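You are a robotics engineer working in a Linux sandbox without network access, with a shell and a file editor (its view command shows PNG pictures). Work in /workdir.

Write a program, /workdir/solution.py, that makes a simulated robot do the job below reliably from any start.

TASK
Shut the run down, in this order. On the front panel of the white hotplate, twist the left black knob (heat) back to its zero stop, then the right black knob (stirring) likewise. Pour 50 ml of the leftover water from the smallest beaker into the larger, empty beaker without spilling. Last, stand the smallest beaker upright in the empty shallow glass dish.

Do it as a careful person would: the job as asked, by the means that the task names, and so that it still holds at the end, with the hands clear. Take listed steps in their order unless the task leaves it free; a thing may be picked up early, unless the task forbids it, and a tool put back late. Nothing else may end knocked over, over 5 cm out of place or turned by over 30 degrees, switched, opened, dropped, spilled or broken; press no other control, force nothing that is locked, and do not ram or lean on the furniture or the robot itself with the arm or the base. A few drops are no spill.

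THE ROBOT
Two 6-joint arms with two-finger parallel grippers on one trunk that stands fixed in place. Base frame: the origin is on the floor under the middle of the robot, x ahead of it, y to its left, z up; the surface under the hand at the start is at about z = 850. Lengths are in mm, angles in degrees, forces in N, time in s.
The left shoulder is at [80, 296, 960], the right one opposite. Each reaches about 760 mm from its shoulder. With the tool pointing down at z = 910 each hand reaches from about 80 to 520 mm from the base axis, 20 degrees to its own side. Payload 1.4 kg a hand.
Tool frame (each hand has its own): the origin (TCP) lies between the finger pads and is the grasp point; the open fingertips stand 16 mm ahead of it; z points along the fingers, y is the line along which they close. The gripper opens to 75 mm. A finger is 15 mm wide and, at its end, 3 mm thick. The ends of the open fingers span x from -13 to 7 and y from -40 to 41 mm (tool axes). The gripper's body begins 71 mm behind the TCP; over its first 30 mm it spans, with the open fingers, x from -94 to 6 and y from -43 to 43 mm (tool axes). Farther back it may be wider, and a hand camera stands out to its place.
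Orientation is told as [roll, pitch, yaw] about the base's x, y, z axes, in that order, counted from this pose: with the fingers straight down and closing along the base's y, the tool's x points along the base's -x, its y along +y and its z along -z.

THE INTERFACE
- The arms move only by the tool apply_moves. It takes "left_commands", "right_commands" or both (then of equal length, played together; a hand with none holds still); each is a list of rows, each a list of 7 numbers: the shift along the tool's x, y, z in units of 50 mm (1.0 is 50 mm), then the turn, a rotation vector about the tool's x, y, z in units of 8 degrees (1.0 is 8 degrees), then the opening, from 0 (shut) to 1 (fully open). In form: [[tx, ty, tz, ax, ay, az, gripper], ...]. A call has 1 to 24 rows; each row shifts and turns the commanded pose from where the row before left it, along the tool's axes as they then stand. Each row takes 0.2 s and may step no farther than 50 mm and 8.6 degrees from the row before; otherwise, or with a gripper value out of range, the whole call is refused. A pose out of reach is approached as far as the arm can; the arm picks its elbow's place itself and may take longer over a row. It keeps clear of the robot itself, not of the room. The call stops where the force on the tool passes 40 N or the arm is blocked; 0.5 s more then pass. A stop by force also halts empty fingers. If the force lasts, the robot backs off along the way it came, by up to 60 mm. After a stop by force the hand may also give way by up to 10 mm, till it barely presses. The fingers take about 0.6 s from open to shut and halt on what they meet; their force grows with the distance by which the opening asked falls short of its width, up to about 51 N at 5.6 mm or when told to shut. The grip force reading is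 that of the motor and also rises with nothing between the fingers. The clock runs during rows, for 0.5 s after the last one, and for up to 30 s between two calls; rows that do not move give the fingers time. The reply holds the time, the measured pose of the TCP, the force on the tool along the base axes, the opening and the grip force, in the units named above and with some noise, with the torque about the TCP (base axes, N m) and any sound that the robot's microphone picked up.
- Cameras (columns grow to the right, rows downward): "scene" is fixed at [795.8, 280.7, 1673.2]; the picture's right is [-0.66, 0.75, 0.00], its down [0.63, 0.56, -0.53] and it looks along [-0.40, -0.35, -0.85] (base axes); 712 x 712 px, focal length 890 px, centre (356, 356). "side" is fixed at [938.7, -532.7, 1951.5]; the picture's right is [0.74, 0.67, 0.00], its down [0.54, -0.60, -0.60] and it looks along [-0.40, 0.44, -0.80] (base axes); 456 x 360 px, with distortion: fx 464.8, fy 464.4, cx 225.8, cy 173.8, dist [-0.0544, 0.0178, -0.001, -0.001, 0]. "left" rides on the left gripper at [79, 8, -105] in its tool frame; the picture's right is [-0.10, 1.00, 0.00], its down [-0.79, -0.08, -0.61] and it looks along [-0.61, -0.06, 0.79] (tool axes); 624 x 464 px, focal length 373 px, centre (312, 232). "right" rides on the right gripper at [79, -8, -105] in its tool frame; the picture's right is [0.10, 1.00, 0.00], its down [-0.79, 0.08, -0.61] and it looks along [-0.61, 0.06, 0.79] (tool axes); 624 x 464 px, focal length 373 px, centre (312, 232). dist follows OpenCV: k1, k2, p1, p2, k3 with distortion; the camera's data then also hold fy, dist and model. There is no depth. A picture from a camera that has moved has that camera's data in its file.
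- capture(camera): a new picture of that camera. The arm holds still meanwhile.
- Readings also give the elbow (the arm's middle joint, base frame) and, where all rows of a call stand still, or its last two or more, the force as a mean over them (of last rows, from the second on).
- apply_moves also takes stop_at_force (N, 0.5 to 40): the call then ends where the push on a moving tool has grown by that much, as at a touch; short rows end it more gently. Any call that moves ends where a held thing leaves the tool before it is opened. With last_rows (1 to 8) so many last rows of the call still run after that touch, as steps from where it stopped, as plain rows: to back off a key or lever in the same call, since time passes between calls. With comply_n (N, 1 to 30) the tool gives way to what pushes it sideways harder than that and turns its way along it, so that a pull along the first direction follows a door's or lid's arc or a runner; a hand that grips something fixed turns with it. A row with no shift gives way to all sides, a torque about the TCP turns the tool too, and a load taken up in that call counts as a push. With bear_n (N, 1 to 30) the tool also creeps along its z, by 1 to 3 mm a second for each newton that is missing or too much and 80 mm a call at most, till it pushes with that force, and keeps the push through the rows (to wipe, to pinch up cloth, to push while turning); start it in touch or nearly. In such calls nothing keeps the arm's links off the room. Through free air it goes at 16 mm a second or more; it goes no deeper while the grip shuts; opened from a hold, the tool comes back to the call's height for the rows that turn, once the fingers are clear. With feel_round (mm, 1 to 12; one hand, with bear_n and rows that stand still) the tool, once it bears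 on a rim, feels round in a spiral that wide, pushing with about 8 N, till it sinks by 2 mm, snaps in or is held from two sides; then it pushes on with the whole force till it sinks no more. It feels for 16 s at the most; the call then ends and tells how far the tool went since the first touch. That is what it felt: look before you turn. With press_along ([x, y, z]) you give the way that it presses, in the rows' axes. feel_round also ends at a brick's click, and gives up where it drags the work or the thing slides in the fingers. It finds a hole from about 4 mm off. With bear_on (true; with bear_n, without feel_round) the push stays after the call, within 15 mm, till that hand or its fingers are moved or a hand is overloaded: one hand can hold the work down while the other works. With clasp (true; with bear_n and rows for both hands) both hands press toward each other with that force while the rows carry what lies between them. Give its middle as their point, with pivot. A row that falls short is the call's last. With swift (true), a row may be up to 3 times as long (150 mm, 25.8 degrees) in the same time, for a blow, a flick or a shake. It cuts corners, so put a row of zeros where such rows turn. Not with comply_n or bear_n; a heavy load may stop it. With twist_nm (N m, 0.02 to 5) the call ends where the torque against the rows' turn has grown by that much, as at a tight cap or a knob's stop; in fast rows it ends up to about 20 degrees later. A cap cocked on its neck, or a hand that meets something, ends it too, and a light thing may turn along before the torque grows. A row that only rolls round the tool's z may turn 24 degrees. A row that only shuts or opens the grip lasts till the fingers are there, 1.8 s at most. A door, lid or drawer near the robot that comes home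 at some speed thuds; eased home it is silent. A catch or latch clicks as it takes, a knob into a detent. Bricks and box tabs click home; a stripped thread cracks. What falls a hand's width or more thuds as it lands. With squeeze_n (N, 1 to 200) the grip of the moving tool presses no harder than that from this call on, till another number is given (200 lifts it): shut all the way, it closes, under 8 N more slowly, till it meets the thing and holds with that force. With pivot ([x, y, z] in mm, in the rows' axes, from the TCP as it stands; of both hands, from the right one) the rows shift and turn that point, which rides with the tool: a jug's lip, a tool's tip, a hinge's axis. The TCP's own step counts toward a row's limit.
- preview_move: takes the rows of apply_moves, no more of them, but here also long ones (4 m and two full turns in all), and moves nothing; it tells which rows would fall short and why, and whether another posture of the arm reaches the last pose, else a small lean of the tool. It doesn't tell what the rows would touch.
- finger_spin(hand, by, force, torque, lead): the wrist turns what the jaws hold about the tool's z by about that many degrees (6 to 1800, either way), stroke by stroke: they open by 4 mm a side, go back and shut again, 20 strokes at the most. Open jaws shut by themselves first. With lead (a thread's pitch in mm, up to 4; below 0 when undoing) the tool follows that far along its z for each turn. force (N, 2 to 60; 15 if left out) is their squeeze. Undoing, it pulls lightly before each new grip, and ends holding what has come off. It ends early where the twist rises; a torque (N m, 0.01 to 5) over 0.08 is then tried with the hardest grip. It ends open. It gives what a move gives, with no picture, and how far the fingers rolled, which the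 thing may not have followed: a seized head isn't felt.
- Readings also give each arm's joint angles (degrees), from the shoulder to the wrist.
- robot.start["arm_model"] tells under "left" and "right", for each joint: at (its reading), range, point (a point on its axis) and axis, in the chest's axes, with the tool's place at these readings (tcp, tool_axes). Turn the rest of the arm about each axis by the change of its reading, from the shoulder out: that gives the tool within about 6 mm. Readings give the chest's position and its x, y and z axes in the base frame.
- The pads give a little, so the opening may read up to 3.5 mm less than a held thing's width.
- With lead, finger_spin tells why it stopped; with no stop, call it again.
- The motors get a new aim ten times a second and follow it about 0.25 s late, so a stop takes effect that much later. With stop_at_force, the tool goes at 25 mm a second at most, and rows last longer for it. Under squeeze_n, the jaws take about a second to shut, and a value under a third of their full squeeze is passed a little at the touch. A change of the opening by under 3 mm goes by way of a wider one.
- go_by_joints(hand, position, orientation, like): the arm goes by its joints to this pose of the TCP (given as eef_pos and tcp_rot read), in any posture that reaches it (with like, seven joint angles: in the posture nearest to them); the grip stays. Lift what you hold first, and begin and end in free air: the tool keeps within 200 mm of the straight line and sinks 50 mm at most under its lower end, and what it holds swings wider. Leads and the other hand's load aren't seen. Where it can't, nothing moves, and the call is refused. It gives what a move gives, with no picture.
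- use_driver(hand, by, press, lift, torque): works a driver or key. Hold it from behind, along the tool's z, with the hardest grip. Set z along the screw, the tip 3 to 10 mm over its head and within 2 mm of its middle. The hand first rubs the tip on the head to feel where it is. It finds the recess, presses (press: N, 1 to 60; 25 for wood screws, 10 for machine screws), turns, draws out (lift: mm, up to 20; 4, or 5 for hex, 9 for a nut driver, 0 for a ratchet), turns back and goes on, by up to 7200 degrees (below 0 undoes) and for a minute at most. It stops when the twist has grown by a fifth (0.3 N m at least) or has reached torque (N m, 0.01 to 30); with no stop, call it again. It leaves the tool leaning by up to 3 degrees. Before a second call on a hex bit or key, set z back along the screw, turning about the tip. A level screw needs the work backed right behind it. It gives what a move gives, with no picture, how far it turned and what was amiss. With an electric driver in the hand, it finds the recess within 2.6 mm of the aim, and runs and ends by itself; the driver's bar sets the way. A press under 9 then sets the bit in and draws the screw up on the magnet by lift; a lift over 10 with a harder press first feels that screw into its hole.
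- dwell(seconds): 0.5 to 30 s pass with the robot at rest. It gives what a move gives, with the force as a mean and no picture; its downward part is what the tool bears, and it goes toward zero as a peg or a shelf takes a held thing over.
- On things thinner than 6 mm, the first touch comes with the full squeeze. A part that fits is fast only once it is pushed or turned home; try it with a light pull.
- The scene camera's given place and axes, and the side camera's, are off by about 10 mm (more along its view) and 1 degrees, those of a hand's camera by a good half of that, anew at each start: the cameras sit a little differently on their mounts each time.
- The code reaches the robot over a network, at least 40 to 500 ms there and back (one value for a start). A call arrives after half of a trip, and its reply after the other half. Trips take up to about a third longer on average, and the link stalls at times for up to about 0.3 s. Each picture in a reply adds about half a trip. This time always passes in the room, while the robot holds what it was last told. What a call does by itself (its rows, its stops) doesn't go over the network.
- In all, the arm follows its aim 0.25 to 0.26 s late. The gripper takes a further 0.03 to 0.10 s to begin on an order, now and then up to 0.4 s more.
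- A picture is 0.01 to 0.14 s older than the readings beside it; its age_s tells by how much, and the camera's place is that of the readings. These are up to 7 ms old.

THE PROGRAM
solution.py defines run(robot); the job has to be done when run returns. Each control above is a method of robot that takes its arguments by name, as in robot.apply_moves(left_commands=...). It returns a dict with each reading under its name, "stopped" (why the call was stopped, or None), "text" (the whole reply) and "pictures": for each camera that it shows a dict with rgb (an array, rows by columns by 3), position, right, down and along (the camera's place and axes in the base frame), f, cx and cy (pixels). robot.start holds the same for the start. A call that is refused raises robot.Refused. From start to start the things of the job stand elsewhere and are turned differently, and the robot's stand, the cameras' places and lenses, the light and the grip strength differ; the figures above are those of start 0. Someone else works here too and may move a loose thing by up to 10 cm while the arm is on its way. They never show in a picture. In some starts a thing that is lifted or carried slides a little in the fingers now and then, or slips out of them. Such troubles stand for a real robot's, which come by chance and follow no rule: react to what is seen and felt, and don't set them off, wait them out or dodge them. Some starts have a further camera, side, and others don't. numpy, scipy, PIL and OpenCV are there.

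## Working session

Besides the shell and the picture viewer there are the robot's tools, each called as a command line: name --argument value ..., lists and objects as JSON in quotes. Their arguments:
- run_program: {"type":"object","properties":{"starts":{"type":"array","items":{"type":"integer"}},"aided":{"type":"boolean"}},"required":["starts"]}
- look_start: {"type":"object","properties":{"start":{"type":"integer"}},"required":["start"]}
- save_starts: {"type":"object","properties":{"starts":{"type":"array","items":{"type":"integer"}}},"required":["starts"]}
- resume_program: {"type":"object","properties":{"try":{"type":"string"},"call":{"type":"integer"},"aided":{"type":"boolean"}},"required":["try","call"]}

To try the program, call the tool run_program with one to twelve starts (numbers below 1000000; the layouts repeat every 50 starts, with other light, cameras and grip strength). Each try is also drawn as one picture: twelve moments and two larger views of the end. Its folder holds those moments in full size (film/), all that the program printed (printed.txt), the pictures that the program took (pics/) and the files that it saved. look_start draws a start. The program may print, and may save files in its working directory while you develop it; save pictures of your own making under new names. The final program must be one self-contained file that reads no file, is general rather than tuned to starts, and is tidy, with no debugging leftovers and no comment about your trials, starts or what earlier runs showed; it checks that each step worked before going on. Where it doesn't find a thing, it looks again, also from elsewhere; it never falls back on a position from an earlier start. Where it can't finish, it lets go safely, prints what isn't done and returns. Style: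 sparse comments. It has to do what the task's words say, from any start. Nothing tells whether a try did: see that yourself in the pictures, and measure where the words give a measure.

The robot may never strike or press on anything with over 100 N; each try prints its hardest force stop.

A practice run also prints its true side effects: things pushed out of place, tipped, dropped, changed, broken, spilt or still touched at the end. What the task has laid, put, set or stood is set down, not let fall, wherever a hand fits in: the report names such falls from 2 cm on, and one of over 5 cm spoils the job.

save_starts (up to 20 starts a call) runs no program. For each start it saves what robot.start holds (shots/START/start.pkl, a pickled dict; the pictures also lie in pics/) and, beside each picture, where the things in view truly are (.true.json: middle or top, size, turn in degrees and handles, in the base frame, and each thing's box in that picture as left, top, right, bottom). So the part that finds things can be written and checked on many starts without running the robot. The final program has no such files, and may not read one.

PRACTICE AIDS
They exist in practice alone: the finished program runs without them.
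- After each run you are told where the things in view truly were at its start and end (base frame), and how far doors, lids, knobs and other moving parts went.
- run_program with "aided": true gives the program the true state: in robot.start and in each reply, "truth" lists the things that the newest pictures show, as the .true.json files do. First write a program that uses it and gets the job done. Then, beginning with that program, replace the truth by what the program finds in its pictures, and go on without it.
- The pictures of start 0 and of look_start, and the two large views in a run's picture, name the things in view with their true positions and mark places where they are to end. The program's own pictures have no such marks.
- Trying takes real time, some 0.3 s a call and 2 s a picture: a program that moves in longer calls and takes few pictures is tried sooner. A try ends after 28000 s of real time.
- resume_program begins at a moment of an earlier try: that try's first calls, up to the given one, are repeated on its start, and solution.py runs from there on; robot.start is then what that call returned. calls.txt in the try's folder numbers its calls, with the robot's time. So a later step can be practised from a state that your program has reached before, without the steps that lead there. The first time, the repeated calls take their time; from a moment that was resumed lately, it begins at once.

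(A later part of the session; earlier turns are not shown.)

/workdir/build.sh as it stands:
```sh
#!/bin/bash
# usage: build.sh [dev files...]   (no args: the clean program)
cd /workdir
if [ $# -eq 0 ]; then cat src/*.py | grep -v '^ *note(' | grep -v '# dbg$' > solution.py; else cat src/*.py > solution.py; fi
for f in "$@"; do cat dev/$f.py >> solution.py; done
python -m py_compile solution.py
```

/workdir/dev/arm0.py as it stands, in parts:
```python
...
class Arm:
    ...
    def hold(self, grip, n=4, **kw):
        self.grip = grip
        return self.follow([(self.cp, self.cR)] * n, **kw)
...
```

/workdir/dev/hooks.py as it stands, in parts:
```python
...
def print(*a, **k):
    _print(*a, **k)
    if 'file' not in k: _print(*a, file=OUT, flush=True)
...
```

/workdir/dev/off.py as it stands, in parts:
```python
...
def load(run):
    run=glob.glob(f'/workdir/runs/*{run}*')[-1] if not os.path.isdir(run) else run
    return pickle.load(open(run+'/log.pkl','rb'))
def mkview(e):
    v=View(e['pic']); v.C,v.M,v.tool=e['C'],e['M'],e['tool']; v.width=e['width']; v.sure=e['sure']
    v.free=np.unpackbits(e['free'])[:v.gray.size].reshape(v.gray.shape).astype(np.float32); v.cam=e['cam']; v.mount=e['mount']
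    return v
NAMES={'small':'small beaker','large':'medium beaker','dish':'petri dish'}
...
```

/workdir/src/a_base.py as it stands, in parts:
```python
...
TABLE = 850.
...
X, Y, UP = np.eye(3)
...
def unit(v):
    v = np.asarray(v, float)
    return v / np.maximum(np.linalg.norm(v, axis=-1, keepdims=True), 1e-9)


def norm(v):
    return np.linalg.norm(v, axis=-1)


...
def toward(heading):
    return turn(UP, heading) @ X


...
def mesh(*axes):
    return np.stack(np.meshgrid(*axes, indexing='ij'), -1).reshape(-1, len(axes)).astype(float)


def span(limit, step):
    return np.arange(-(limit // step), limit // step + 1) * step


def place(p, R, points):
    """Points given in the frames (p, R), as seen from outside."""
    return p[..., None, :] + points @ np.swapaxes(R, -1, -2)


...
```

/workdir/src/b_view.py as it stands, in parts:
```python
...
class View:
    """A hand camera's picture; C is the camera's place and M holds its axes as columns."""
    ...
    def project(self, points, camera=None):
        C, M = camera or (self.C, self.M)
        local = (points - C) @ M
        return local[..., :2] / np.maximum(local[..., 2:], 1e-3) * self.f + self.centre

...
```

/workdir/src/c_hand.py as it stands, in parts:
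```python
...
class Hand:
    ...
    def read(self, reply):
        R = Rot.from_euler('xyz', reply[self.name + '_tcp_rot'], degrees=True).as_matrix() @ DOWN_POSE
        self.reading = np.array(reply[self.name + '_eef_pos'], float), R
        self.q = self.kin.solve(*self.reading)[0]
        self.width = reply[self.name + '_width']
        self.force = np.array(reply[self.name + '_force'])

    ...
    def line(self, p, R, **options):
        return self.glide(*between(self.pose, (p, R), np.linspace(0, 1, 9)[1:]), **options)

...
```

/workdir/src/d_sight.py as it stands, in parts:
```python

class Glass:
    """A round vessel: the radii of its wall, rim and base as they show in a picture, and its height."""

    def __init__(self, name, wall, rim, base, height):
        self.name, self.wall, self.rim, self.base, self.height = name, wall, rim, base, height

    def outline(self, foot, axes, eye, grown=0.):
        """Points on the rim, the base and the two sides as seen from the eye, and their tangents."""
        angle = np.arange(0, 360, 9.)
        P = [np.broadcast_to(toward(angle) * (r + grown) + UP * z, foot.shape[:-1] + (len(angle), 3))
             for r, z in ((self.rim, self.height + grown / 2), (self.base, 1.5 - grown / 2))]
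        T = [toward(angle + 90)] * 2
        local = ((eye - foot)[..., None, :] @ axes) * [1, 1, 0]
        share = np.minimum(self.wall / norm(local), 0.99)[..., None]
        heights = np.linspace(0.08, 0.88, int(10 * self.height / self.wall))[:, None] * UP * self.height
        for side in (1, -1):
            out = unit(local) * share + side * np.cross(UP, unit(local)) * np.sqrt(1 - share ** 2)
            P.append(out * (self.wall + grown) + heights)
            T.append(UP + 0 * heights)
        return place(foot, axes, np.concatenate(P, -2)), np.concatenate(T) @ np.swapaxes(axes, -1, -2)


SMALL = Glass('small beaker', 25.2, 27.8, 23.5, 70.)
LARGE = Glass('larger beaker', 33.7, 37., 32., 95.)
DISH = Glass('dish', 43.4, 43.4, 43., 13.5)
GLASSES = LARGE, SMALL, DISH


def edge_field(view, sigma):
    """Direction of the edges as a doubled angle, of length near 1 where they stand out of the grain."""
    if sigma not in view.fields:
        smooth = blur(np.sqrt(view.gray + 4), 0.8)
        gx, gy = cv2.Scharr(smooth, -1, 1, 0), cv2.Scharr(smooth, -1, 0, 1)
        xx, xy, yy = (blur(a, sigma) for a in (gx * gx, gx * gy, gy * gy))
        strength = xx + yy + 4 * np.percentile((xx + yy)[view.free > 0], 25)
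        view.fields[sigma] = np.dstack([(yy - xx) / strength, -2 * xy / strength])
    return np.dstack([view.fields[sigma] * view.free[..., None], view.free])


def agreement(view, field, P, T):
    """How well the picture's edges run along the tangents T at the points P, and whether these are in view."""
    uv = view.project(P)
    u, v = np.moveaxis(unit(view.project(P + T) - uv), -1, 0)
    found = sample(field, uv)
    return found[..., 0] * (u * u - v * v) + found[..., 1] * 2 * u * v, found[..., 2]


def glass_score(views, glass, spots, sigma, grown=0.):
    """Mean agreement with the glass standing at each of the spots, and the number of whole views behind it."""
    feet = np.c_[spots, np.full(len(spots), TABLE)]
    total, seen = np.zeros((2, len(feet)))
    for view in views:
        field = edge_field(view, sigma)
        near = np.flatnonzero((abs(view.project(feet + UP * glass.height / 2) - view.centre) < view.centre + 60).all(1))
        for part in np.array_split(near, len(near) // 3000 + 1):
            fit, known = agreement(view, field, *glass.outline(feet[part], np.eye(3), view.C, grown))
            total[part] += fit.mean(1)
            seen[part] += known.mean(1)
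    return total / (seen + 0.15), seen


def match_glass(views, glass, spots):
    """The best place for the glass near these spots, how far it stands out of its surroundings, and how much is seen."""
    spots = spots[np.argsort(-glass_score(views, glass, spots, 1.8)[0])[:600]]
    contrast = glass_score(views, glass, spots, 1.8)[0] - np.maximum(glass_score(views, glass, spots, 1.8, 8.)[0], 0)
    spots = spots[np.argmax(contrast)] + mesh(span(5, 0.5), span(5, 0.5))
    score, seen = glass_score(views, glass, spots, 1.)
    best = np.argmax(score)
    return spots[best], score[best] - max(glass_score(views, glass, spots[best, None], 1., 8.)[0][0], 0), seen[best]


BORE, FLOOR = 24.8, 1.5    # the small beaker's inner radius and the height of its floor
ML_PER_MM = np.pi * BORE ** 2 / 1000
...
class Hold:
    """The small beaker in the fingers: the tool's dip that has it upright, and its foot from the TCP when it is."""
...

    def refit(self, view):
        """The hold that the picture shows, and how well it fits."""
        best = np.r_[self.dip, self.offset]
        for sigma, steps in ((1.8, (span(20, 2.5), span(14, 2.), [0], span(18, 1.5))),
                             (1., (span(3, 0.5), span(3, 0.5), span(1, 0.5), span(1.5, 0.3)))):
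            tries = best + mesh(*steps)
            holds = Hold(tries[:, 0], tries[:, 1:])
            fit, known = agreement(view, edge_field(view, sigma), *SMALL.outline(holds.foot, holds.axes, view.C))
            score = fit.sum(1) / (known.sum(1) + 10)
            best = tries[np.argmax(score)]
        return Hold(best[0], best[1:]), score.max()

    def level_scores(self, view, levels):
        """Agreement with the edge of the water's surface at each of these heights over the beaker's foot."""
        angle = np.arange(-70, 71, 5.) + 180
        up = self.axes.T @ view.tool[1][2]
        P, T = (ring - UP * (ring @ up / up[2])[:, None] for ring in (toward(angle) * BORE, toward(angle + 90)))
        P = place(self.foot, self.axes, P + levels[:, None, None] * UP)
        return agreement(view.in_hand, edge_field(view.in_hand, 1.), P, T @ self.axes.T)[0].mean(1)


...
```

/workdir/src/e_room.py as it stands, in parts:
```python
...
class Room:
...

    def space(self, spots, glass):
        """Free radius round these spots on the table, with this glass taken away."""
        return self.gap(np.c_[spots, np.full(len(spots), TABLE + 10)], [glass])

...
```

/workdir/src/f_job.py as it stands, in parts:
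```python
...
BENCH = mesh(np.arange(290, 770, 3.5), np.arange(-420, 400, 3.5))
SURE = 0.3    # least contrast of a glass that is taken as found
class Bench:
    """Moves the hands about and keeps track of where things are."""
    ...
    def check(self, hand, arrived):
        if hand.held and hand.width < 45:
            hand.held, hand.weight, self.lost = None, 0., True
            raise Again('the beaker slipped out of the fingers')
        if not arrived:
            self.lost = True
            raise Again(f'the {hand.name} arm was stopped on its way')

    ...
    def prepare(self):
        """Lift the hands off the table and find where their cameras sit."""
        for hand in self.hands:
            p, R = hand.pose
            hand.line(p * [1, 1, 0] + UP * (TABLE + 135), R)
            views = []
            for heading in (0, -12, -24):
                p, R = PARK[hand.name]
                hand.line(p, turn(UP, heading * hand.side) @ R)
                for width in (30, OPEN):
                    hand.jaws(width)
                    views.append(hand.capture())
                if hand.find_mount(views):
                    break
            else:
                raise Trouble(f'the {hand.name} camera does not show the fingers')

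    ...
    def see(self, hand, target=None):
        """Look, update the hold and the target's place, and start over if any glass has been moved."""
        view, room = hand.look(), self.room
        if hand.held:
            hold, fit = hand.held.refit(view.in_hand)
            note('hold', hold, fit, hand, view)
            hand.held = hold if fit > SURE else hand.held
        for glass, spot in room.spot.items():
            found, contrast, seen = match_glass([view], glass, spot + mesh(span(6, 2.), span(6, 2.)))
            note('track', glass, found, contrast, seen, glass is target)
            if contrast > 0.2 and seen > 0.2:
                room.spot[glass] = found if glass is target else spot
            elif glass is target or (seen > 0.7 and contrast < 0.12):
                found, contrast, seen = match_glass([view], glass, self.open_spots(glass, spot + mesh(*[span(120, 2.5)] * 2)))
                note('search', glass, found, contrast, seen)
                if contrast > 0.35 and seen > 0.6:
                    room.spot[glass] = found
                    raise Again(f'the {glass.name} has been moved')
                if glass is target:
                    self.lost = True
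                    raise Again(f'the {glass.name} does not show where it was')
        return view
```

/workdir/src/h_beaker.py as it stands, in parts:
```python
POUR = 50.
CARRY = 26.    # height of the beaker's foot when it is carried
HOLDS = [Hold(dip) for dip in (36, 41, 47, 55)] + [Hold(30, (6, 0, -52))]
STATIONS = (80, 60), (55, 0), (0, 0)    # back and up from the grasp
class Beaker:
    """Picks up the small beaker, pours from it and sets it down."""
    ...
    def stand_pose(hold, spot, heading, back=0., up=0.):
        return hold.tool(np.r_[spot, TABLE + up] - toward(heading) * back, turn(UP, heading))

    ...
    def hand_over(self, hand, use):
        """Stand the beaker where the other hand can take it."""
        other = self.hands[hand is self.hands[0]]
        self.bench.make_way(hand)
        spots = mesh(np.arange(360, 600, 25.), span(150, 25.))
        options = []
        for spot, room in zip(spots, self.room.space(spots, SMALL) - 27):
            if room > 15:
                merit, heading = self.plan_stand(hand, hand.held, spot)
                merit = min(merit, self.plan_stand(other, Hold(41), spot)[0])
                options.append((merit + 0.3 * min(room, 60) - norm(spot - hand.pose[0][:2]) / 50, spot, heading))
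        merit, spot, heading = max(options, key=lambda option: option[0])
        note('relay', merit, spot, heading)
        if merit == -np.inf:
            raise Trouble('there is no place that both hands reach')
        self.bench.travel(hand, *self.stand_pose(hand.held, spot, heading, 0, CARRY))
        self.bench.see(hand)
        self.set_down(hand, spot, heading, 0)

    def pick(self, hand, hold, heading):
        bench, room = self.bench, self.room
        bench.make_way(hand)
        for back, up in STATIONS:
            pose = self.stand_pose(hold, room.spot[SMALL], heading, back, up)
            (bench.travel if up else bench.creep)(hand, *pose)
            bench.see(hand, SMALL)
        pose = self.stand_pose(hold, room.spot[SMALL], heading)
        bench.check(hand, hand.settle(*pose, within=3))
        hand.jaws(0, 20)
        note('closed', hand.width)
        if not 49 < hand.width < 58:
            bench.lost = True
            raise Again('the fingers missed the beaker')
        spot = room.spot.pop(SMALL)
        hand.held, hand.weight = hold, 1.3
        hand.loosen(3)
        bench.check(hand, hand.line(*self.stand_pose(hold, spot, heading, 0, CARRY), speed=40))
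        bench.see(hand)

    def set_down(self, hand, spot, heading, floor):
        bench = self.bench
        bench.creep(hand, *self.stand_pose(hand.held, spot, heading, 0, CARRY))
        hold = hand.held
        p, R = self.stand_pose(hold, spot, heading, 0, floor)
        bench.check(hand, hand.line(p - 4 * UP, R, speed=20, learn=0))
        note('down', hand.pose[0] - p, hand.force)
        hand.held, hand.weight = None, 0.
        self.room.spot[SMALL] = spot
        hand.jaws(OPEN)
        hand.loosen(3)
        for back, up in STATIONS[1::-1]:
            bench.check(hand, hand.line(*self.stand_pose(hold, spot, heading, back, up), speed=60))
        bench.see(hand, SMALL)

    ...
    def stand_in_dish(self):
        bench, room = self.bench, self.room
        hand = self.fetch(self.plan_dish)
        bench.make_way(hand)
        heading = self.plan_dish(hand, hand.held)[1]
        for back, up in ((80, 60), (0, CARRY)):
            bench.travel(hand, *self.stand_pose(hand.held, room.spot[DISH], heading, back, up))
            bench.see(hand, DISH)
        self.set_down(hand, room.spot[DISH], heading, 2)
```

View /workdir/dev/v.png

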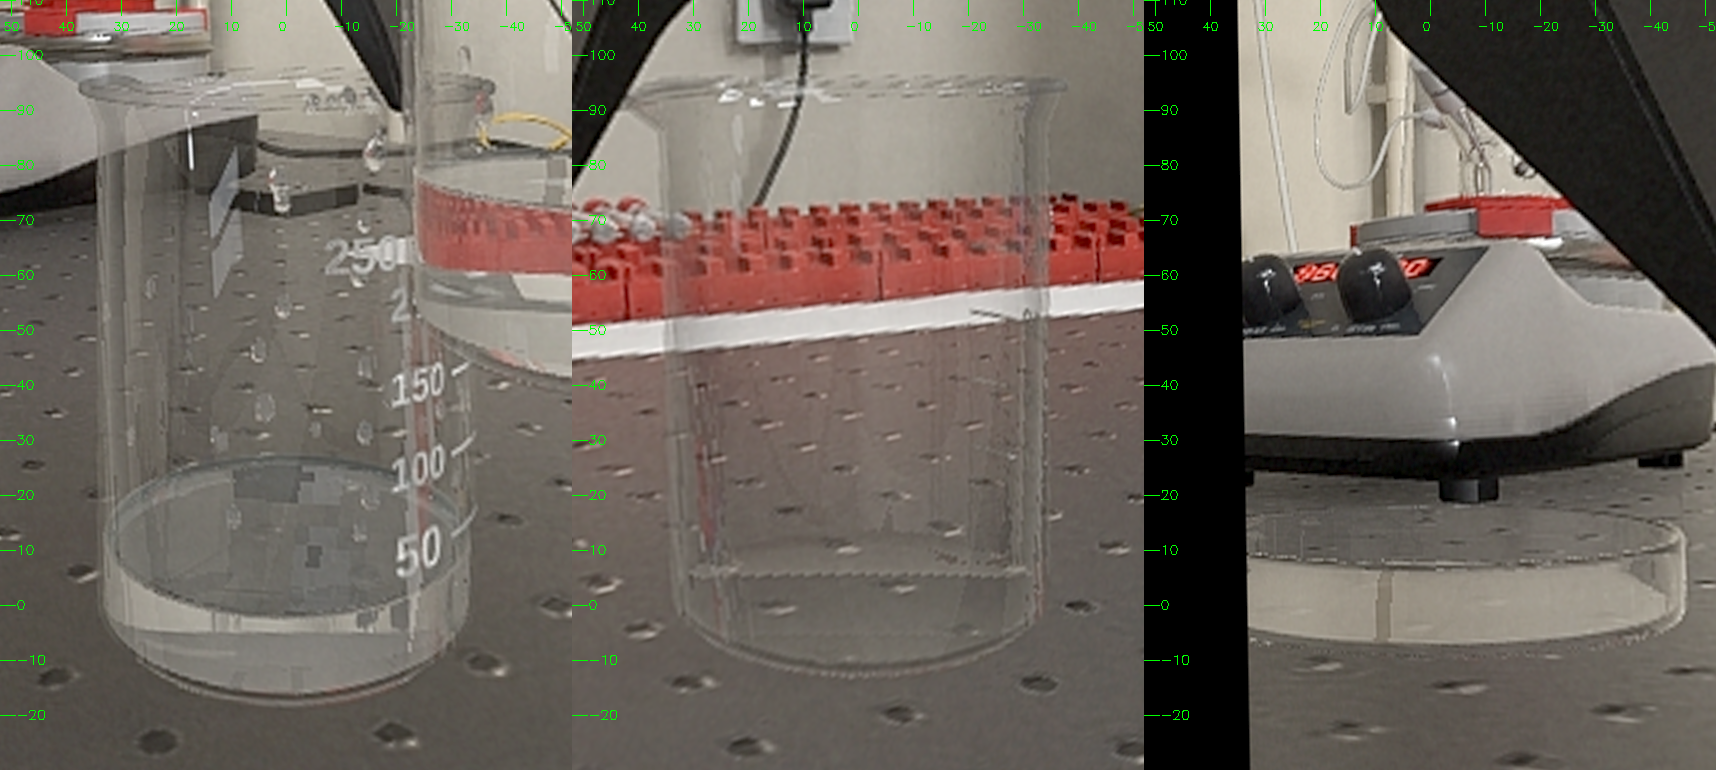

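```bash
cd /workdir && cp -r src /tmp/src_v1 && python - <<'E'
s=open('src/d_sight.py').read()
a=s.index("class Glass:"); b=s.index("GLASSES = ")
s=s[:a]+'''class Glass:
    """A round vessel: the radii of its wall, rim and base as they show in a picture, its height and its rim's depth."""

    def __init__(self, name, wall, rim, base, height, bead):
        self.name, self.wall, self.rim, self.base, self.height, self.bead = name, wall, rim, base, height, bead

    def outline(self, foot, axes, eye, grown=0.):
        """Points and tangents of each part as seen from the eye: near and far rim, near base, and tall sides."""
        local = ((eye - foot)[..., None, :] @ axes) * [1, 1, 0]
        near, side = unit(local), np.cross(UP, unit(local))
        steps = np.arange(18)[:, None]
        angle = np.radians(steps * 10 - 85)
        out, along = near * np.cos(angle) + side * np.sin(angle), side * np.cos(angle) - near * np.sin(angle)
        top = UP * (self.height - self.bead * (steps % 2) + grown / 2)
        parts = [(sign * out * (self.rim + grown) + top, along) for sign in (1, -1)]
        parts.append((out * (self.base + grown) + UP * (1.5 - grown / 2), along))
        if self.height > self.wall:
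            share = np.minimum(self.wall / norm(local), 0.99)[..., None]
            for sign in (1, -1):
                edge = (near * share + sign * side * np.sqrt(1 - share ** 2)) * (self.wall + grown)
                parts.append((edge + UP * self.height * (0.06 + steps * 0.047), UP + 0 * out))
        P, T = (np.concatenate(column, -2) for column in zip(*parts))
        return place(foot, axes, P), T @ np.swapaxes(axes, -1, -2)

    def evidence(self, view, sigma, foot, axes, grown=0.):
        """For each part, how well the picture's edges follow it and how much of it is in view."""
        found = agreement(view, edge_field(view, sigma), *self.outline(foot, axes, view.C, grown))
        return np.reshape(found, (2, len(foot), -1, 18)).mean(-1)


SMALL = Glass('small beaker', 25.3, 28.2, 23.9, 71.2, 2.)
LARGE = Glass('larger beaker', 33.6, 37.3, 32., 96., 2.6)
DISH = Glass('dish', 43.4, 43.4, 43., 13.8, 0.)
'''+s[b:]
a=s.index("def glass_score("); b=s.index("def match_glass(")
s=s[:a]+'''def verdict(fit, known):
    """Agreement over the parts, in which a part that is missing weighs the most."""
    share = np.clip(fit / (known + 0.1), -0.1, 1)
    return (np.sum(np.sqrt(share + 0.1) * known, -1) / (known.sum(-1) + 0.1)) ** 2 - 0.1


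def glass_score(views, glass, spots, sigma, grown=0., floor=0.):
    """Agreement with the glass standing at each of the spots, and the number of whole views behind it."""
    feet = np.c_[spots, np.full(len(spots), TABLE + floor)]
    total = np.zeros((2, len(feet), 5 if glass.height > glass.wall else 3))
    for view in views:
        near = np.flatnonzero((abs(view.project(feet + UP * glass.height / 2) - view.centre) < view.centre + 60).all(1))
        for first in range(0, len(near), 3000):
            part = near[first:first + 3000]
            total[:, part] += glass.evidence(view, sigma, feet[part], np.eye(3), grown)
    return verdict(*total), total[1].mean(-1)


'''+s[b:]
a=s.index("    def refit("); b=s.index("    def level_scores(")
s=s[:a]+'''    def refit(self, view):
        """The hold that the picture shows, and how well it fits."""
        now = best = np.r_[self.dip, self.offset]
        for sigma, steps in ((1.8, (span(16, 2.), span(12, 2.), [0], np.arange(-21, 5, 1.5))),
                             (1., (span(2.5, 0.5), span(3, 0.5), span(1, 0.5), span(1.5, 0.3)))):
            tries = best + mesh(*steps)
            holds = Hold(tries[:, 0], tries[:, 1:])
            score = verdict(*SMALL.evidence(view, sigma, holds.foot, holds.axes))
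            pick = np.argmax(score - 0.02 * np.sqrt(norm(tries - now)))
            best = tries[pick]
        return Hold(best[0], best[1:]), score[pick]

'''+s[b:]
s=s.replace('''        view.fields[sigma] = np.dstack([(yy - xx) / strength, -2 * xy / strength])
    return np.dstack([view.fields[sigma] * view.free[..., None], view.free])''','''        view.fields[sigma] = np.dstack([(yy - xx) / strength, -2 * xy / strength, 1 + 0 * xy]) * view.free[..., None]
    return view.fields[sigma]''')
open('src/d_sight.py','w').write(s)
E
cat >> dev/off.py <<'E'
def inhand(e):
    v=View(e['pic']); v.C,v.M=e['mount']; v.free=np.unpackbits(e['free_hand'])[:v.gray.size].reshape(v.gray.shape).astype(np.float32); return v
E
cat > dev/h4.py <<'E'
exec(open('dev/off.py').read())
np.set_printoptions(precision=2)
D=load(sys.argv[1]); L=D['log']
for i,e in enumerate(L):
    if 'held' not in e: continue
    v=inhand(e); o=[]
    t=time.time()
    for H0 in (Hold(41,(3,0,-40)),Hold(41,(-2,0,-28)),Hold(50,(3,0,-33))):
        H,f=H0.refit(v); o.append(f'{H.dip:.1f} {H.offset} {f:.2f}')
    ev=SMALL.evidence(v,1.,H.foot[None],H.axes[None])[:,0]
    print(i,*o,sep=' | ',end=' '); print(ev[0]/(ev[1]+.1),ev[1],round(time.time()-t,1))
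E
python dev/h4.py 009_start100
```

```text
11 | 42.5 [  4.    0.5 -38.2] 0.57 | 43.0 [  4.    0.5 -37.9] 0.57 | 43.0 [  4.    0.5 -38.1] 0.57 [0.64 0.66 0.7  0.34 0.58] [0.5  0.72 1.   0.33 0.33] 0.8
12 | 42.0 [  1.5  -0.5 -37.9] 0.54 | 42.0 [  1.5  -0.5 -37.9] 0.54 | 42.0 [  1.5  -0.5 -37.8] 0.54 [0.69 0.58 0.61 0.36 0.64] [0.5  0.68 1.   0.33 0.33] 0.8
13 | 43.0 [  4.5   0.  -38.2] 0.47 | 43.0 [  4.5   0.  -38.2] 0.47 | 54.0 [  6.5   1.  -33.3] 0.47 [0.51 0.56 0.48 0.5  0.59] [0.5  0.67 1.   0.25 0.22] 0.7
14 | 43.5 [  4.    0.5 -39.1] 0.47 | 43.5 [  4.    0.5 -39.1] 0.47 | 49.5 [ -4.5   0.5 -34.5] 0.46 [0.38 0.44 0.75 0.51 0.16] [0.43 0.61 1.   0.28 0.3 ] 0.9
15 | 42.0 [  3.5   0.5 -38.2] 0.44 | 55.0 [ -8.   -0.5 -33.1] 0.48 | 55.5 [ -8.   -0.5 -33. ] 0.49 [0.28 0.49 0.63 0.6  0.61] [0.39 0.61 1.   0.28 0.33] 0.8
16 | 41.5 [  3.   -0.5 -37.6] 0.45 | 42.0 [  3.   -0.5 -37.6] 0.45 | 62.0 [  0.   -0.5 -37.2] 0.48 [0.6  0.57 0.51 0.4  0.52] [0.44 0.61 1.   0.31 0.33] 0.8
17 | 43.5 [  3.5   0.5 -38.2] 0.47 | 54.5 [ -4.   -0.5 -34.3] 0.46 | 54.5 [ -4.   -0.5 -34.2] 0.46 [0.39 0.38 0.61 0.59 0.52] [0.44 0.61 1.   0.28 0.28] 0.8
18 | 47.0 [ -4.    1.  -55.6] 0.33 | 24.0 [  4.5   0.5 -44.2] 0.31 | 44.5 [ -4.5   1.  -54.6] 0.29 [0.19 0.33 0.44 0.16 0.39] [0.48 0.66 1.   0.61 0.64] 0.8
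```

```bash
cd /workdir && python - <<'E'
def sub(f,a,b,n=1):
    s=open(f).read(); assert s.count(a)>=1,(f,a); open(f,'w').write(s.replace(a,b))
s=open('src/d_sight.py').read()
a=s.index("def match_glass("); b=s.index("BORE, FLOOR")
s=s[:a]+'''def match_glass(views, glass, spots, floor=0.):
    """The best place for the glass near these spots, how far it stands out of its surroundings, and how much is seen."""
    def contrast(spots, sigma):
        score, seen = glass_score(views, glass, spots, sigma, 0., floor)
        return score - np.maximum(glass_score(views, glass, spots, sigma, 8., floor)[0], 0), score, seen

    spots = spots[np.argsort(-glass_score(views, glass, spots, 1.8, 0., floor)[0])[:600]]
    spots = spots[np.argmax(contrast(spots, 1.8)[0])] + mesh(span(4, 0.5), span(4, 0.5))
    fit, score, seen = contrast(spots, 1.)
    best = np.argmax(score)
    return spots[best], fit[best], seen[best]


'''+s[b:]
open('src/d_sight.py','w').write(s)
E
cat > dev/g4.py <<'E'
exec(open('dev/off.py').read())
np.set_printoptions(precision=1)
G={'large':LARGE,'small':SMALL,'dish':DISH}
rows=[]
for run in sys.argv[1:]:
    D=load(run); L=D['log']
    vs=[(i,mkview(e),e) for i,e in enumerate(L) if 'C' in e and e['sure']]
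    sv=[v for _,v,_ in vs[:4]]; T=vs[3][2]['truth']
    offs=[]
    for n,g in G.items():
        t=np.array(T[NAMES[n]]['centre'][:2]); s,c,seen=match_glass(sv,g,t+mesh(span(20,2.),span(20,2.))); offs.append(s-t)
        f=match_glass(sv,g,BENCH[np.min([norm(BENCH-T[NAMES[m]]['centre'][:2])-G[m].rim for m in G],0)>20])
        print(run,'survey',n,s-t,f'{c:.2f} {seen:.1f} false {f[1]:.2f} {f[2]:.1f}')
    off=np.median(offs,0)
    for i,v,e in vs:
        o=''
        for n,g in G.items():
            if n=='small' and 'held' in e: continue
            tt=e['truth'].get(NAMES[n])
            if not tt: continue
            t=np.array(tt['centre'][:2])+off; fl=4 if n=='small' and tt['centre'][2]>888 else 0
            s,c,seen=match_glass([v],g,t+mesh(span(6,2.),span(6,2.)),fl)
            if seen<0.2: continue
            sp=t+mesh(span(120,2.5),span(120,2.5))
            sp=sp[np.min([norm(sp-off-e['truth'][NAMES[m]]['centre'][:2])-G[m].rim for m in G if NAMES[m] in e['truth'] and not(m=='small' and 'held' in e)],0)>20]
            f=match_glass([v],g,sp)
            rng=np.random.default_rng(0); loc=[match_glass([v],g,x+mesh(span(6,2.),span(6,2.))) for x in sp[rng.choice(len(sp),10)]]
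            lm=max([x[1] for x in loc if x[2]>0.2]+[0])
            o+=f' | {n} {s-t} {c:.2f} s{seen:.2f} F {f[1]:.2f} s{f[2]:.2f} loc {lm:.2f}'
        if o: print(i,o)
E
python dev/g4.py 009_start100 007_start58
```

```text
009_start100 survey large [16.  1.] 0.50 2.9 false 0.12 2.9
009_start100 survey small [15.5  1.5] 0.64 3.6 false 0.42 0.1
009_start100 survey dish [14.5  2.5] 0.43 4.0 false 0.10 4.0
4  | large [3. 0.] 0.49 s1.00 F 0.24 s1.00 loc 0.12 | small [1.  1.5] 0.60 s1.00 F 0.21 s1.00 loc 0.19 | dish [0.  1.5] 0.48 s1.00 F 0.18 s1.00 loc 0.11
5  | large [ 2. -1.] 0.53 s0.88 F 0.37 s0.28 loc 0.12 | small [ 0.5 -0.5] 0.59 s1.00 F 0.17 s1.00 loc 0.17 | dish [-3.  -0.5] 0.35 s1.00 F 0.17 s1.00 loc 0.09
6  | large [-2.   2.5] 0.36 s1.00 F 0.19 s1.00 loc 0.16 | small [0. 0.] 0.49 s1.00 F 0.25 s1.00 loc 0.20 | dish [-1.5  1.5] 0.37 s1.00 F 0.10 s0.94 loc 0.11
7  | small [0.  0.5] 0.57 s0.60 F 0.25 s0.57 loc 0.09 | dish [-4.   1.5] 0.33 s1.00 F 0.14 s0.65 loc 0.13
8  | large [ 3. -1.] 0.46 s0.99 F 0.27 s0.54 loc 0.25 | small [5.5 0.5] 0.25 s1.00 F 0.27 s0.37 loc 0.27 | dish [-0.5  1. ] 0.37 s1.00 F 0.16 s0.50 loc 0.17
9  | large [ 0. -2.] 0.43 s0.73 F 0.23 s0.37 loc 0.18 | small [ 7.  -1.5] 0.49 s1.00 F 0.22 s0.75 loc 0.14 | dish [ 0.5 -3.5] 0.51 s0.81 F 0.33 s0.89 loc 0.27
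10  | large [-1.5 -2. ] 0.34 s0.36 F 0.29 s0.71 loc 0.16 | small [ 5.  -0.5] 0.56 s1.00 F 0.25 s0.74 loc 0.07 | dish [-2.  0.] 0.38 s0.43 F 0.35 s0.51 loc 0.20
11  | large [ 2.  -1.5] 0.36 s0.56 F 0.19 s0.59 loc 0.16 | dish [-2.5 -2. ] 0.46 s0.44 F 0.24 s0.37 loc 0.09
12  | large [-1.  -0.5] 0.53 s0.76 F 0.35 s0.73 loc 0.15 | dish [ 1.5 -1. ] 0.36 s0.61 F 0.14 s1.00 loc 0.09
13  | large [1.5 0.5] 0.51 s0.78 F 0.35 s0.77 loc 0.26 | dish [1.5 0. ] 0.33 s0.38 F 0.06 s0.78 loc 0.08
14  | large [-0.5  0.5] 0.60 s0.66 F 0.47 s0.28 loc 0.21 | dish [ 0.5 -1. ] 0.44 s0.33 F 0.15 s0.68 loc 0.10
15  | large [-0.5  1. ] 0.63 s0.55 F 0.22 s0.13 loc 0.18
16  | large [2.5 2. ] 0.61 s0.73 F 0.42 s0.73 loc 0.21 | dish [ 0.5 -4. ] 0.34 s0.23 F 0.12 s1.00 loc 0.08
17  | dish [ 0. -2.] 0.40 s1.00 F 0.33 s1.00 loc 0.33
18  | dish [1.5 0. ] 0.48 s1.00 F 0.41 s1.00 loc 0.41
19  | small [5.5 3.5] 0.48 s1.00 F 0.21 s0.34 loc 0.09 | dish [ 0.5 -0.5] 0.48 s1.00 F 0.23 s0.33 loc 0.17
007_start58 survey large [-4.5  2. ] 0.53 2.6 false 0.15 3.0
007_start58 survey small [-1.  0.] 0.64 3.6 false 0.21 3.5
007_start58 survey dish [-2.5  0. ] 0.51 2.9 false 0.26 0.2
4  | large [-1.   0.5] 0.54 s1.00 F 0.28 s0.46 loc 0.19 | small [0. 0.] 0.48 s0.97 F 0.29 s0.32 loc 0.07 | dish [1.5 0. ] 0.44 s0.95 F 0.12 s1.00 loc 0.10
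5  | large [-3.  3.] 0.49 s0.37 F 0.41 s0.30 loc 0.08 | small [0. 0.] 0.56 s1.00 F 0.31 s0.46 loc 0.09 | dish [0. 0.] 0.46 s0.96 F 0.10 s1.00 loc 0.12
6  | large [-2.   2.5] 0.43 s0.77 F 0.26 s0.79 loc 0.11 | small [2. 0.] 0.65 s1.00 F 0.36 s0.54 loc 0.05 | dish [-0.5 -0.5] 0.47 s1.00 F 0.19 s0.74 loc 0.09
7  | large [10. -7.] 0.39 s0.47 F 0.22 s0.47 loc 0.14 | small [ 2.  -0.5] 0.61 s0.59 F 0.30 s0.50 loc 0.10
8  | large [2.  0.5] 0.45 s1.00 F 0.18 s0.69 loc 0.12 | small [4. 2.] 0.56 s0.50 F 0.29 s0.29 loc 0.10
9  | large [0.5 0. ] 0.48 s0.82 F 0.19 s0.74 loc 0.11 | small [2.  1.5] 0.56 s1.00 F 0.16 s0.70 loc 0.06 | dish [1.  0.5] 0.44 s1.00 F 0.17 s0.56 loc 0.09
10  | large [1. 1.] 0.54 s1.00 F 0.18 s0.72 loc 0.05 | small [2.5 1.5] 0.60 s0.54 F 0.30 s0.32 loc 0.08
11  | large [1.5 0. ] 0.51 s1.00 F 0.27 s0.54 loc 0.13 | small [1.5 1. ] 0.54 s1.00 F 0.27 s0.62 loc 0.14 | dish [ 0.  -0.5] 0.41 s1.00 F 0.23 s0.48 loc 0.09
```

```bash
cd /workdir && python - <<'E'
def sub(f,a,b,n=1):
    s=open(f).read(); assert s.count(a)>=1,(f,a); open(f,'w').write(s.replace(a,b))
s=open('src/d_sight.py').read()
a=s.index("    def refit("); b=s.index("    def level_scores(")
s=s[:a]+'''    def vary(self, view, sigma, *steps):
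        """The best fit to the picture among these changes of dip and foot."""
        tries = np.r_[self.dip, self.offset] + mesh(*steps)
        holds = Hold(tries[:, 0], tries[:, 1:])
        score = verdict(*SMALL.evidence(view, sigma, holds.foot, holds.axes))
        best = tries[np.argmax(score)]
        return Hold(best[0], best[1:]), score.max()

    def refit(self, view):
        """The hold that the picture shows, and how much better than the old one it fits."""
        fine = span(3, 0.5), span(1, 0.5), span(1.5, 0.3)
        same, fit = self.vary(view, 1., [0], *fine)
        slid = self.vary(view, 1.8, span(10, 2.), span(10, 2.), [0], np.arange(-21, 4, 1.5))[0]
        slid, better = slid.vary(view, 1., span(2, 0.5), *fine)
        note('refit', same, fit, slid, better)
        return (slid, better) if better > fit + 0.08 else (same, fit)

'''+s[b:]
s=s.replace("Glass('small beaker', 25.3, 28.2, 23.9, 71.2, 2.)","Glass('small beaker', 24.6, 28.2, 23.6, 71., 2.)").replace("UP * (1.5 - grown / 2)","UP * (1.9 - grown / 2)")
s=s.replace("BORE, FLOOR = 24.8, 1.5 ","BORE, FLOOR = 24.2, 2. ")
open('src/d_sight.py','w').write(s)
f='src/h_beaker.py'
sub(f,'''        hand.held, hand.weight = hold, 1.3
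''','''        p, R = hand.pose
        ahead = np.clip((spot - p[:2]) @ toward(heading)[:2], *(hold.offset[0] + np.array([-4, 4])))
        hand.held, hand.weight = Hold(np.degrees(np.arcsin(-R[2, 2])), (ahead, 0, TABLE - p[2])), 1.3
''')
sub(f,"hand.line(*self.stand_pose(hold, spot, heading, 0, CARRY), speed=40)","hand.line(p + UP * CARRY, R, speed=40)")
sub(f,"p - 4 * UP, R, speed=20","p - 2 * UP, R, speed=20")
sub(f,'''        for back, up in STATIONS[1::-1]:
            bench.check(hand, hand.line(*self.stand_pose(hold, spot, heading, back, up), speed=60))
''','''        p, R = hand.pose
        for back, up in ((55, 20), STATIONS[0]):
            bench.check(hand, hand.line(p - toward(heading) * back + UP * up, R, speed=60))
''')
sub(f,"        hold = hand.held\n        p, R = self.stand_pose(hold, spot, heading, 0, floor)","        p, R = self.stand_pose(hand.held, spot, heading, 0, self.room.floor(SMALL, spot))")
sub(f,"def set_down(self, hand, spot, heading, floor):","def set_down(self, hand, spot, heading):")
sub(f,"self.set_down(hand, spot, heading, 0)","self.set_down(hand, spot, heading)")
sub(f,"room.spot[DISH], heading, 2)","room.spot[DISH], heading)")
sub(f,"CARRY = 26. ","CARRY = 30. ")
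sub('src/e_room.py',"    def space(self",'''    def floor(self, glass, spot):
        """The height over the table at which the glass stands at this spot."""
        return 4. if glass is SMALL and DISH in self.spot and norm(spot - self.spot[DISH]) < 20 else 0.

    def space(self''')
f='src/f_job.py'
sub(f,"spot + mesh(span(6, 2.), span(6, 2.)))","spot + mesh(span(6, 2.), span(6, 2.)), room.floor(glass, spot))")
sub(f,"            hand.held = hold if fit > SURE else hand.held\n","            hand.held = hold if fit > 0.4 else hand.held\n")
E
echo 'def note(*a): pass' >> dev/off.py
cat > dev/h4.py <<'E'
exec(open('dev/off.py').read())
np.set_printoptions(precision=2)
D=load(sys.argv[1]); L=D['log']
def note(k,a,b,c,d): print(f'same {a.offset} {b:.2f} slid {c.dip:.1f} {c.offset} {d:.2f}',end=' ')
H0=Hold(41,(1,0,-38.4))
for i,e in enumerate(L):
    if 'held' not in e: continue
    v=mkview(e); v.in_hand=inhand(e); print(i,end=' ')
    H,f=H0.refit(v.in_hand)
    lv=np.arange(5,66,.1); sc=H.level_scores(v,lv); pk=[i for i in range(len(sc)) if sc[i]==sc[max(i-15,0):i+16].max()]
    print([(round(float(lv[i]),1),round(float(sc[i]),2)) for i in sorted(pk,key=lambda i:-sc[i])[:4]])
E
python dev/h4.py 009_start100
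```

```text
11 same [  1.5   0.  -37.8] 0.59 slid 43.0 [  2.5   0.5 -38.1] 0.60 [(43.0, 0.8), (6.6, 0.59), (20.3, 0.55), (18.3, 0.53)]
12 same [  1.    0.  -37.8] 0.55 slid 42.0 [  1.    0.  -37.8] 0.56 [(42.8, 0.76), (6.8, 0.52), (9.1, 0.46), (61.7, 0.34)]
13 same [  2.    0.  -37.8] 0.48 slid 43.5 [  2.5   0.  -38.1] 0.50 [(42.8, 0.77), (8.4, 0.52), (63.2, 0.4), (25.8, 0.26)]
14 same [  0.5   0.  -38.1] 0.47 slid 43.5 [ -0.5   0.  -37.8] 0.48 [(45.8, 0.45), (20.7, 0.35), (23.3, 0.24), (65.9, 0.21)]
15 same [  1.5   0.5 -38.1] 0.43 slid 43.0 [  2.5   1.  -38.1] 0.45 [(64.9, 0.23), (26.9, 0.14), (61.7, 0.14), (21.3, 0.14)]
16 same [  1.5  -1.  -37.8] 0.46 slid 44.0 [  2.5   0.  -38.1] 0.48 [(18.3, 0.8), (23.0, 0.6), (20.7, 0.54), (7.0, 0.52)]
17 same [  2.5   0.5 -38.4] 0.42 slid 44.0 [  1.5   0.5 -38.1] 0.48 [(18.6, 0.82), (34.7, 0.49), (9.9, 0.36), (6.6, 0.32)]
18 same [ -2.    1.  -36.9] 0.22 slid 46.5 [ -5.    1.  -55.5] 0.35 [(36.4, 0.79), (16.7, 0.74), (44.4, 0.51), (26.3, 0.41)]
```

```bash
cd /workdir && cat > dev/x4.py <<'E'

_pp = Beaker.pour_poses
def pp(self, *a):
    P, R = _pp(self, *a)
    return P + [-90, -30, 0], R
Beaker.pour_poses = pp
_see = Bench.see
def see(self, hand, target=None): return _see(self, hand, None if target is LARGE else target)
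Bench.see = see
E
./build.sh hooks x3 x4
```

```text
(no output)
```

run_program --starts '[150]' --aided true

```text
start 150: the program ran to its end; ended at 146 s after 63 calls; force stops 0; side effects: spilled 53 ml or g; something was spilt; picture: runs/010_start150/film.png
truly, at the start (base frame, mm): heat knob middle [664.0, 138.0, 922.0], turned to 90.0 degrees (shut 0.0, open 280.0); stirring speed knob middle [664.0, 92.0, 922.0], turned to 90.0 degrees (shut 0.0, open 280.0); small beaker middle [510.0, -155.0, 886.0], turned -95.0 degrees; medium beaker middle [529.0, -276.0, 898.0], turned 82.0 degrees; petri dish middle [511.0, -29.0, 857.0], turned 8.0 degrees; red crocodile clip middle [621.0, -521.0, 855.0], turned 0.0 degrees; purge tube connector middle [732.0, 115.0, 1019.0], turned -90.0 degrees; hotplate stirrer middle [758.0, 115.0, 1051.0], turned -90.0 degrees; paper strip middle [798.0, -368.0, 850.0], its own corners [[768.0, -96.0, 850.0], [769.0, -640.0, 850.0], [827.0, -640.0, 850.0], [826.0, -96.0, 850.0]], 100% lying open; purge tube middle [765.0, 162.0, 1036.0]; cell stand middle [800.0, 118.0, 953.0], turned -90.0 degrees; glass cell middle [811.0, 108.0, 988.0], turned -90.0 degrees; vent tube middle [802.0, 198.0, 1028.0]; cell cap middle [798.0, 115.0, 1024.0], turned -90.0 degrees
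truly, at the end (base frame, mm): heat knob middle [664.0, 138.0, 922.0], turned to 90.0 degrees (shut 0.0, open 280.0); stirring speed knob middle [664.0, 92.0, 922.0], turned to 90.0 degrees (shut 0.0, open 280.0); small beaker middle [509.0, -31.0, 890.0], turned -57.0 degrees; medium beaker middle [529.0, -276.0, 898.0], turned 82.0 degrees; petri dish middle [511.0, -29.0, 857.0], turned 8.0 degrees; purge tube connector middle [732.0, 115.0, 1019.0], turned -90.0 degrees; red crocodile clip middle [621.0, -521.0, 855.0], turned 0.0 degrees
truly, parts that move: heat knob turns from 0 (shut) to 280 (open) degrees: 90 at the start, 90 to 90 on the way, 90 at the end; stirring speed knob turns from 0 (shut) to 280 (open) degrees: 90 at the start, 90 to 90 on the way, 90 at the end; clamp thumb screw turns from 0 (shut) to 180 (open) degrees: 0 at the start, 0 to 0 on the way, 0 at the end; boss head clamp slides from -40 (shut) to 60 (open) mm: -20 at the start, -20 to -20 on the way, -20 at the end
water 77.75 19.749999999999996 -4.824231517885323
```

```bash
cd /workdir; grep -v '^      c' runs/010_start150/trace.txt | cut -c1-170 | grep -v 'track dish' | tail -62
```

```text
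  survey small beaker [ 527. -153.] c 0.62 seen 3.63 err [17.  2.] 
  survey dish [527. -27.] c 0.40 seen 4.00 err [16.  2.] 
  pick 82.17 right Hold(41.0,[  3.   0. -40.]) -7.54
[8] c23 t50 look right sure True score 74 jump [-0.  -2.3 -0.5] [-0.2  0.1 -0.1] tcp [ 444.8 -145.   947.5]
  track larger beaker [ 546.5 -275. ] c 0.34 seen 0.90 err [17.5  1. ] 
  track small beaker [ 527. -154.] c 0.43 seen 1.00 err [17.  1.] TARGET
[9] c26 t55 look right sure True score 41 jump [-0.   0.   0.2] [ 0.1 -0.1  0.2] tcp [ 468.7 -145.6  889.4]
  track larger beaker [ 554.  -280.5] c 0.34 seen 0.63 err [25.  -4.5] 
  track small beaker [ 530.5 -154. ] c 0.41 seen 1.00 err [20.5  1. ] TARGET
[10] c28 t58 look right sure True score 31 jump [ 0.1  0.4 -0.1] [ 0.1 -0.1 -0.1] tcp [ 528.1 -152.7  891. ]
  track larger beaker [ 547.5 -278. ] c 0.30 seen 0.33 err [18.5 -2. ] 
  track small beaker [ 530.5 -154.5] c 0.52 seen 1.00 err [20.5  0.5] TARGET
  closed 52.50
[11] c31 t64 look right sure True score 51 jump [-0.6  0.1 -0.2] [-0.1  0.2  0.2] tcp [ 528.  -153.3  919.6]
  refit Hold(41.2,[  2.3   0.  -40.3]) 0.60 Hold(41.2,[  2.3   0.  -40.3]) 0.60
  hold Hold(41.2,[  2.3   0.  -40.3]) 0.60 centre [ 530.2 -153.5  914.9] tilt 0.43 err [20.2  0.5 -0.1] true tilt 0
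  track larger beaker [ 546.  -274.5] c 0.38 seen 0.58 err [17.   1.5] 
  pour right 13.11 45
[12] c33 t70 look right sure True score 92 jump [ 0.8  2.6 -0.3] [ 0.7 -0.2 -0.1] tcp [ 341.4 -391.  1015.8]
  refit Hold(41.2,[  2.8   0.  -40.6]) 0.54 Hold(41.2,[  2.8   0.  -40.6]) 0.54
  hold Hold(41.2,[  2.8   0.  -40.6]) 0.54 centre [ 344.1 -390.4 1010.8] tilt 0.73 err [21.1  2.6 -0.2] true tilt 1
  track larger beaker [ 544.  -276.5] c 0.39 seen 0.55 err [15.  -0.5] 
[13] c35 t74 look right sure True score 89 jump [-0.4 -0.5 -0.3] [-0.  -0.  -0.3] tcp [ 407.2 -378.4  981. ]
  refit Hold(41.2,[  1.8  -0.5 -40.6]) 0.60 Hold(41.2,[  1.8  -0.5 -40.6]) 0.60
  hold Hold(41.2,[  1.8  -0.5 -40.6]) 0.60 centre [ 409.1 -378.5  976. ] tilt 0.44 err [20.1  2.5 -0. ] true tilt 1
  track larger beaker [ 544.5 -276. ] c 0.41 seen 0.59 err [15.5  0. ] 
  level [(77.8, 0.74), (123.8, 0.69), (74.0, 0.6), (116.0, 0.51)]
  missing 50.00 77.75 None
[14] c37 t79 look right sure True score 124 jump [ 0.3 -0.5  1.6] [-0.   0.1  0.5] tcp [ 427.2 -346.   992.2]
  refit Hold(41.2,[ -0.7  -1.5 -40.3]) 0.52 Hold(49.7,[ -8.7  -1.  -36.1]) 0.54
  hold Hold(41.2,[ -0.7  -1.5 -40.3]) 0.52 centre [ 425.4 -349.9  989.6] tilt 39.81 err [17.4  2.1  0.6] true tilt 40
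  track larger beaker [ 546. -273.] c 0.59 seen 0.22 err [17.  3.] 
[15] c41 t92 look right sure True score 88 jump [-0.   0.5  0. ] [-0.1  0.   0. ] tcp [ 430.  -344.3  982. ]
  tipped 68.37 68.26
[16] c43 t98 look right sure True score 60 jump [ 0.3  0.4 -0.9] [ 0.2  0.  -0.2] tcp [ 411.1 -376.9  965.2]
  refit Hold(41.2,[  1.8  -0.5 -40.6]) 0.53 Hold(42.2,[  1.8  -0.5 -40.6]) 0.53
  hold Hold(41.2,[  1.8  -0.5 -40.6]) 0.53 centre [ 412.9 -377.   960.2] tilt 0.51 err [19.9  2.   0.2] true tilt 1
  track larger beaker [ 542.  -279.5] c 0.31 seen 0.50 err [13.  -3.5] 
  level [(30.7, 0.65), (44.2, 0.44), (21.0, 0.39), (55.8, 0.38)]
  missing 3.00 30.75 -0.57
[17] c45 t104 look right sure True score 96 jump [-0.4 -0.3  1.2] [-0.2  0.2  0.2] tcp [ 428.1 -346.   985.2]
  refit Hold(41.2,[  2.8   0.5 -40.6]) 0.44 Hold(51.2,[ -7.2  -1.  -37. ]) 0.54
  hold Hold(51.2,[ -7.2  -1.  -37. ]) 0.54 centre [ 421.9 -348.1  988.8] tilt 54.27 err [13.9  4.9  4.8] true tilt 61
  track larger beaker [ 544.5 -274.5] c 0.24 seen 0.20 err [15.5  1.5] 
[18] c49 t115 look right sure True score 91 jump [ 0.6  0.1 -1.1] [ 0.2 -0.3 -0.1] tcp [ 434.4 -347.   976.4]
  tipped 69.69 69.52
[19] c51 t121 look right sure True score 58 jump [-0.8  0.4 -0.2] [ 0.1  0.1 -0. ] tcp [ 417.3 -375.2  939.8]
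  refit Hold(51.2,[ -4.2  -1.  -37.3]) 0.56 Hold(49.7,[ -3.7  -1.  -37.9]) 0.58
  hold Hold(51.2,[ -4.2  -1.  -37.3]) 0.56 centre [ 413.3 -377.1  938.1] tilt 0.14 err [14.3  0.9  3.1] true tilt 8
  track larger beaker [ 543.5 -278.5] c 0.51 seen 0.26 err [14.5 -2.5] 
  level [(19.7, 0.21), (26.8, 0.13)]
  missing -8.00 19.75 -4.82
[20] c53 t126 look right sure True score 92 jump [-0.6 -1.5 -0.2] [-0.8 -0.  -0.2] tcp [461.5 -66.3 948.3]
  refit Hold(51.2,[ -6.2  -0.5 -37. ]) 0.42 Hold(42.7,[  2.8   0.  -40.3]) 0.51
  hold Hold(42.7,[  2.8   0.  -40.3]) 0.51 centre [463.3 -65.3 943.1] tilt 8.43 err [19.3  3.7  0.1] true tilt 9
[21] c55 t130 look right sure True score 54 jump [-0.7  0.2 -1.3] [-0.2  0.1  0.1] tcp [527.2 -28.3 924.5]
  refit Hold(42.7,[  3.3   0.  -40.6]) 0.37 Hold(50.2,[ -4.7  -1.  -38.2]) 0.42
  hold Hold(42.7,[  3.3   0.  -40.6]) 0.37 centre [530.  -26.7 919.5] tilt 0.81 err [20.   3.3  0.5] true tilt 1
  down [0.2 2.  1.9] [ 0.2 -0.1  1.9]
[22] c62 t142 look right sure True score 88 jump [0.3 0.3 1. ] [ 0.1 -0.1  0. ] tcp [453.  -69.2 949.4]
  track small beaker [528. -28.] c 0.49 seen 1.00 err [19.  3.] TARGET
water 77.75 19.749999999999996 -4.824231517885323
```

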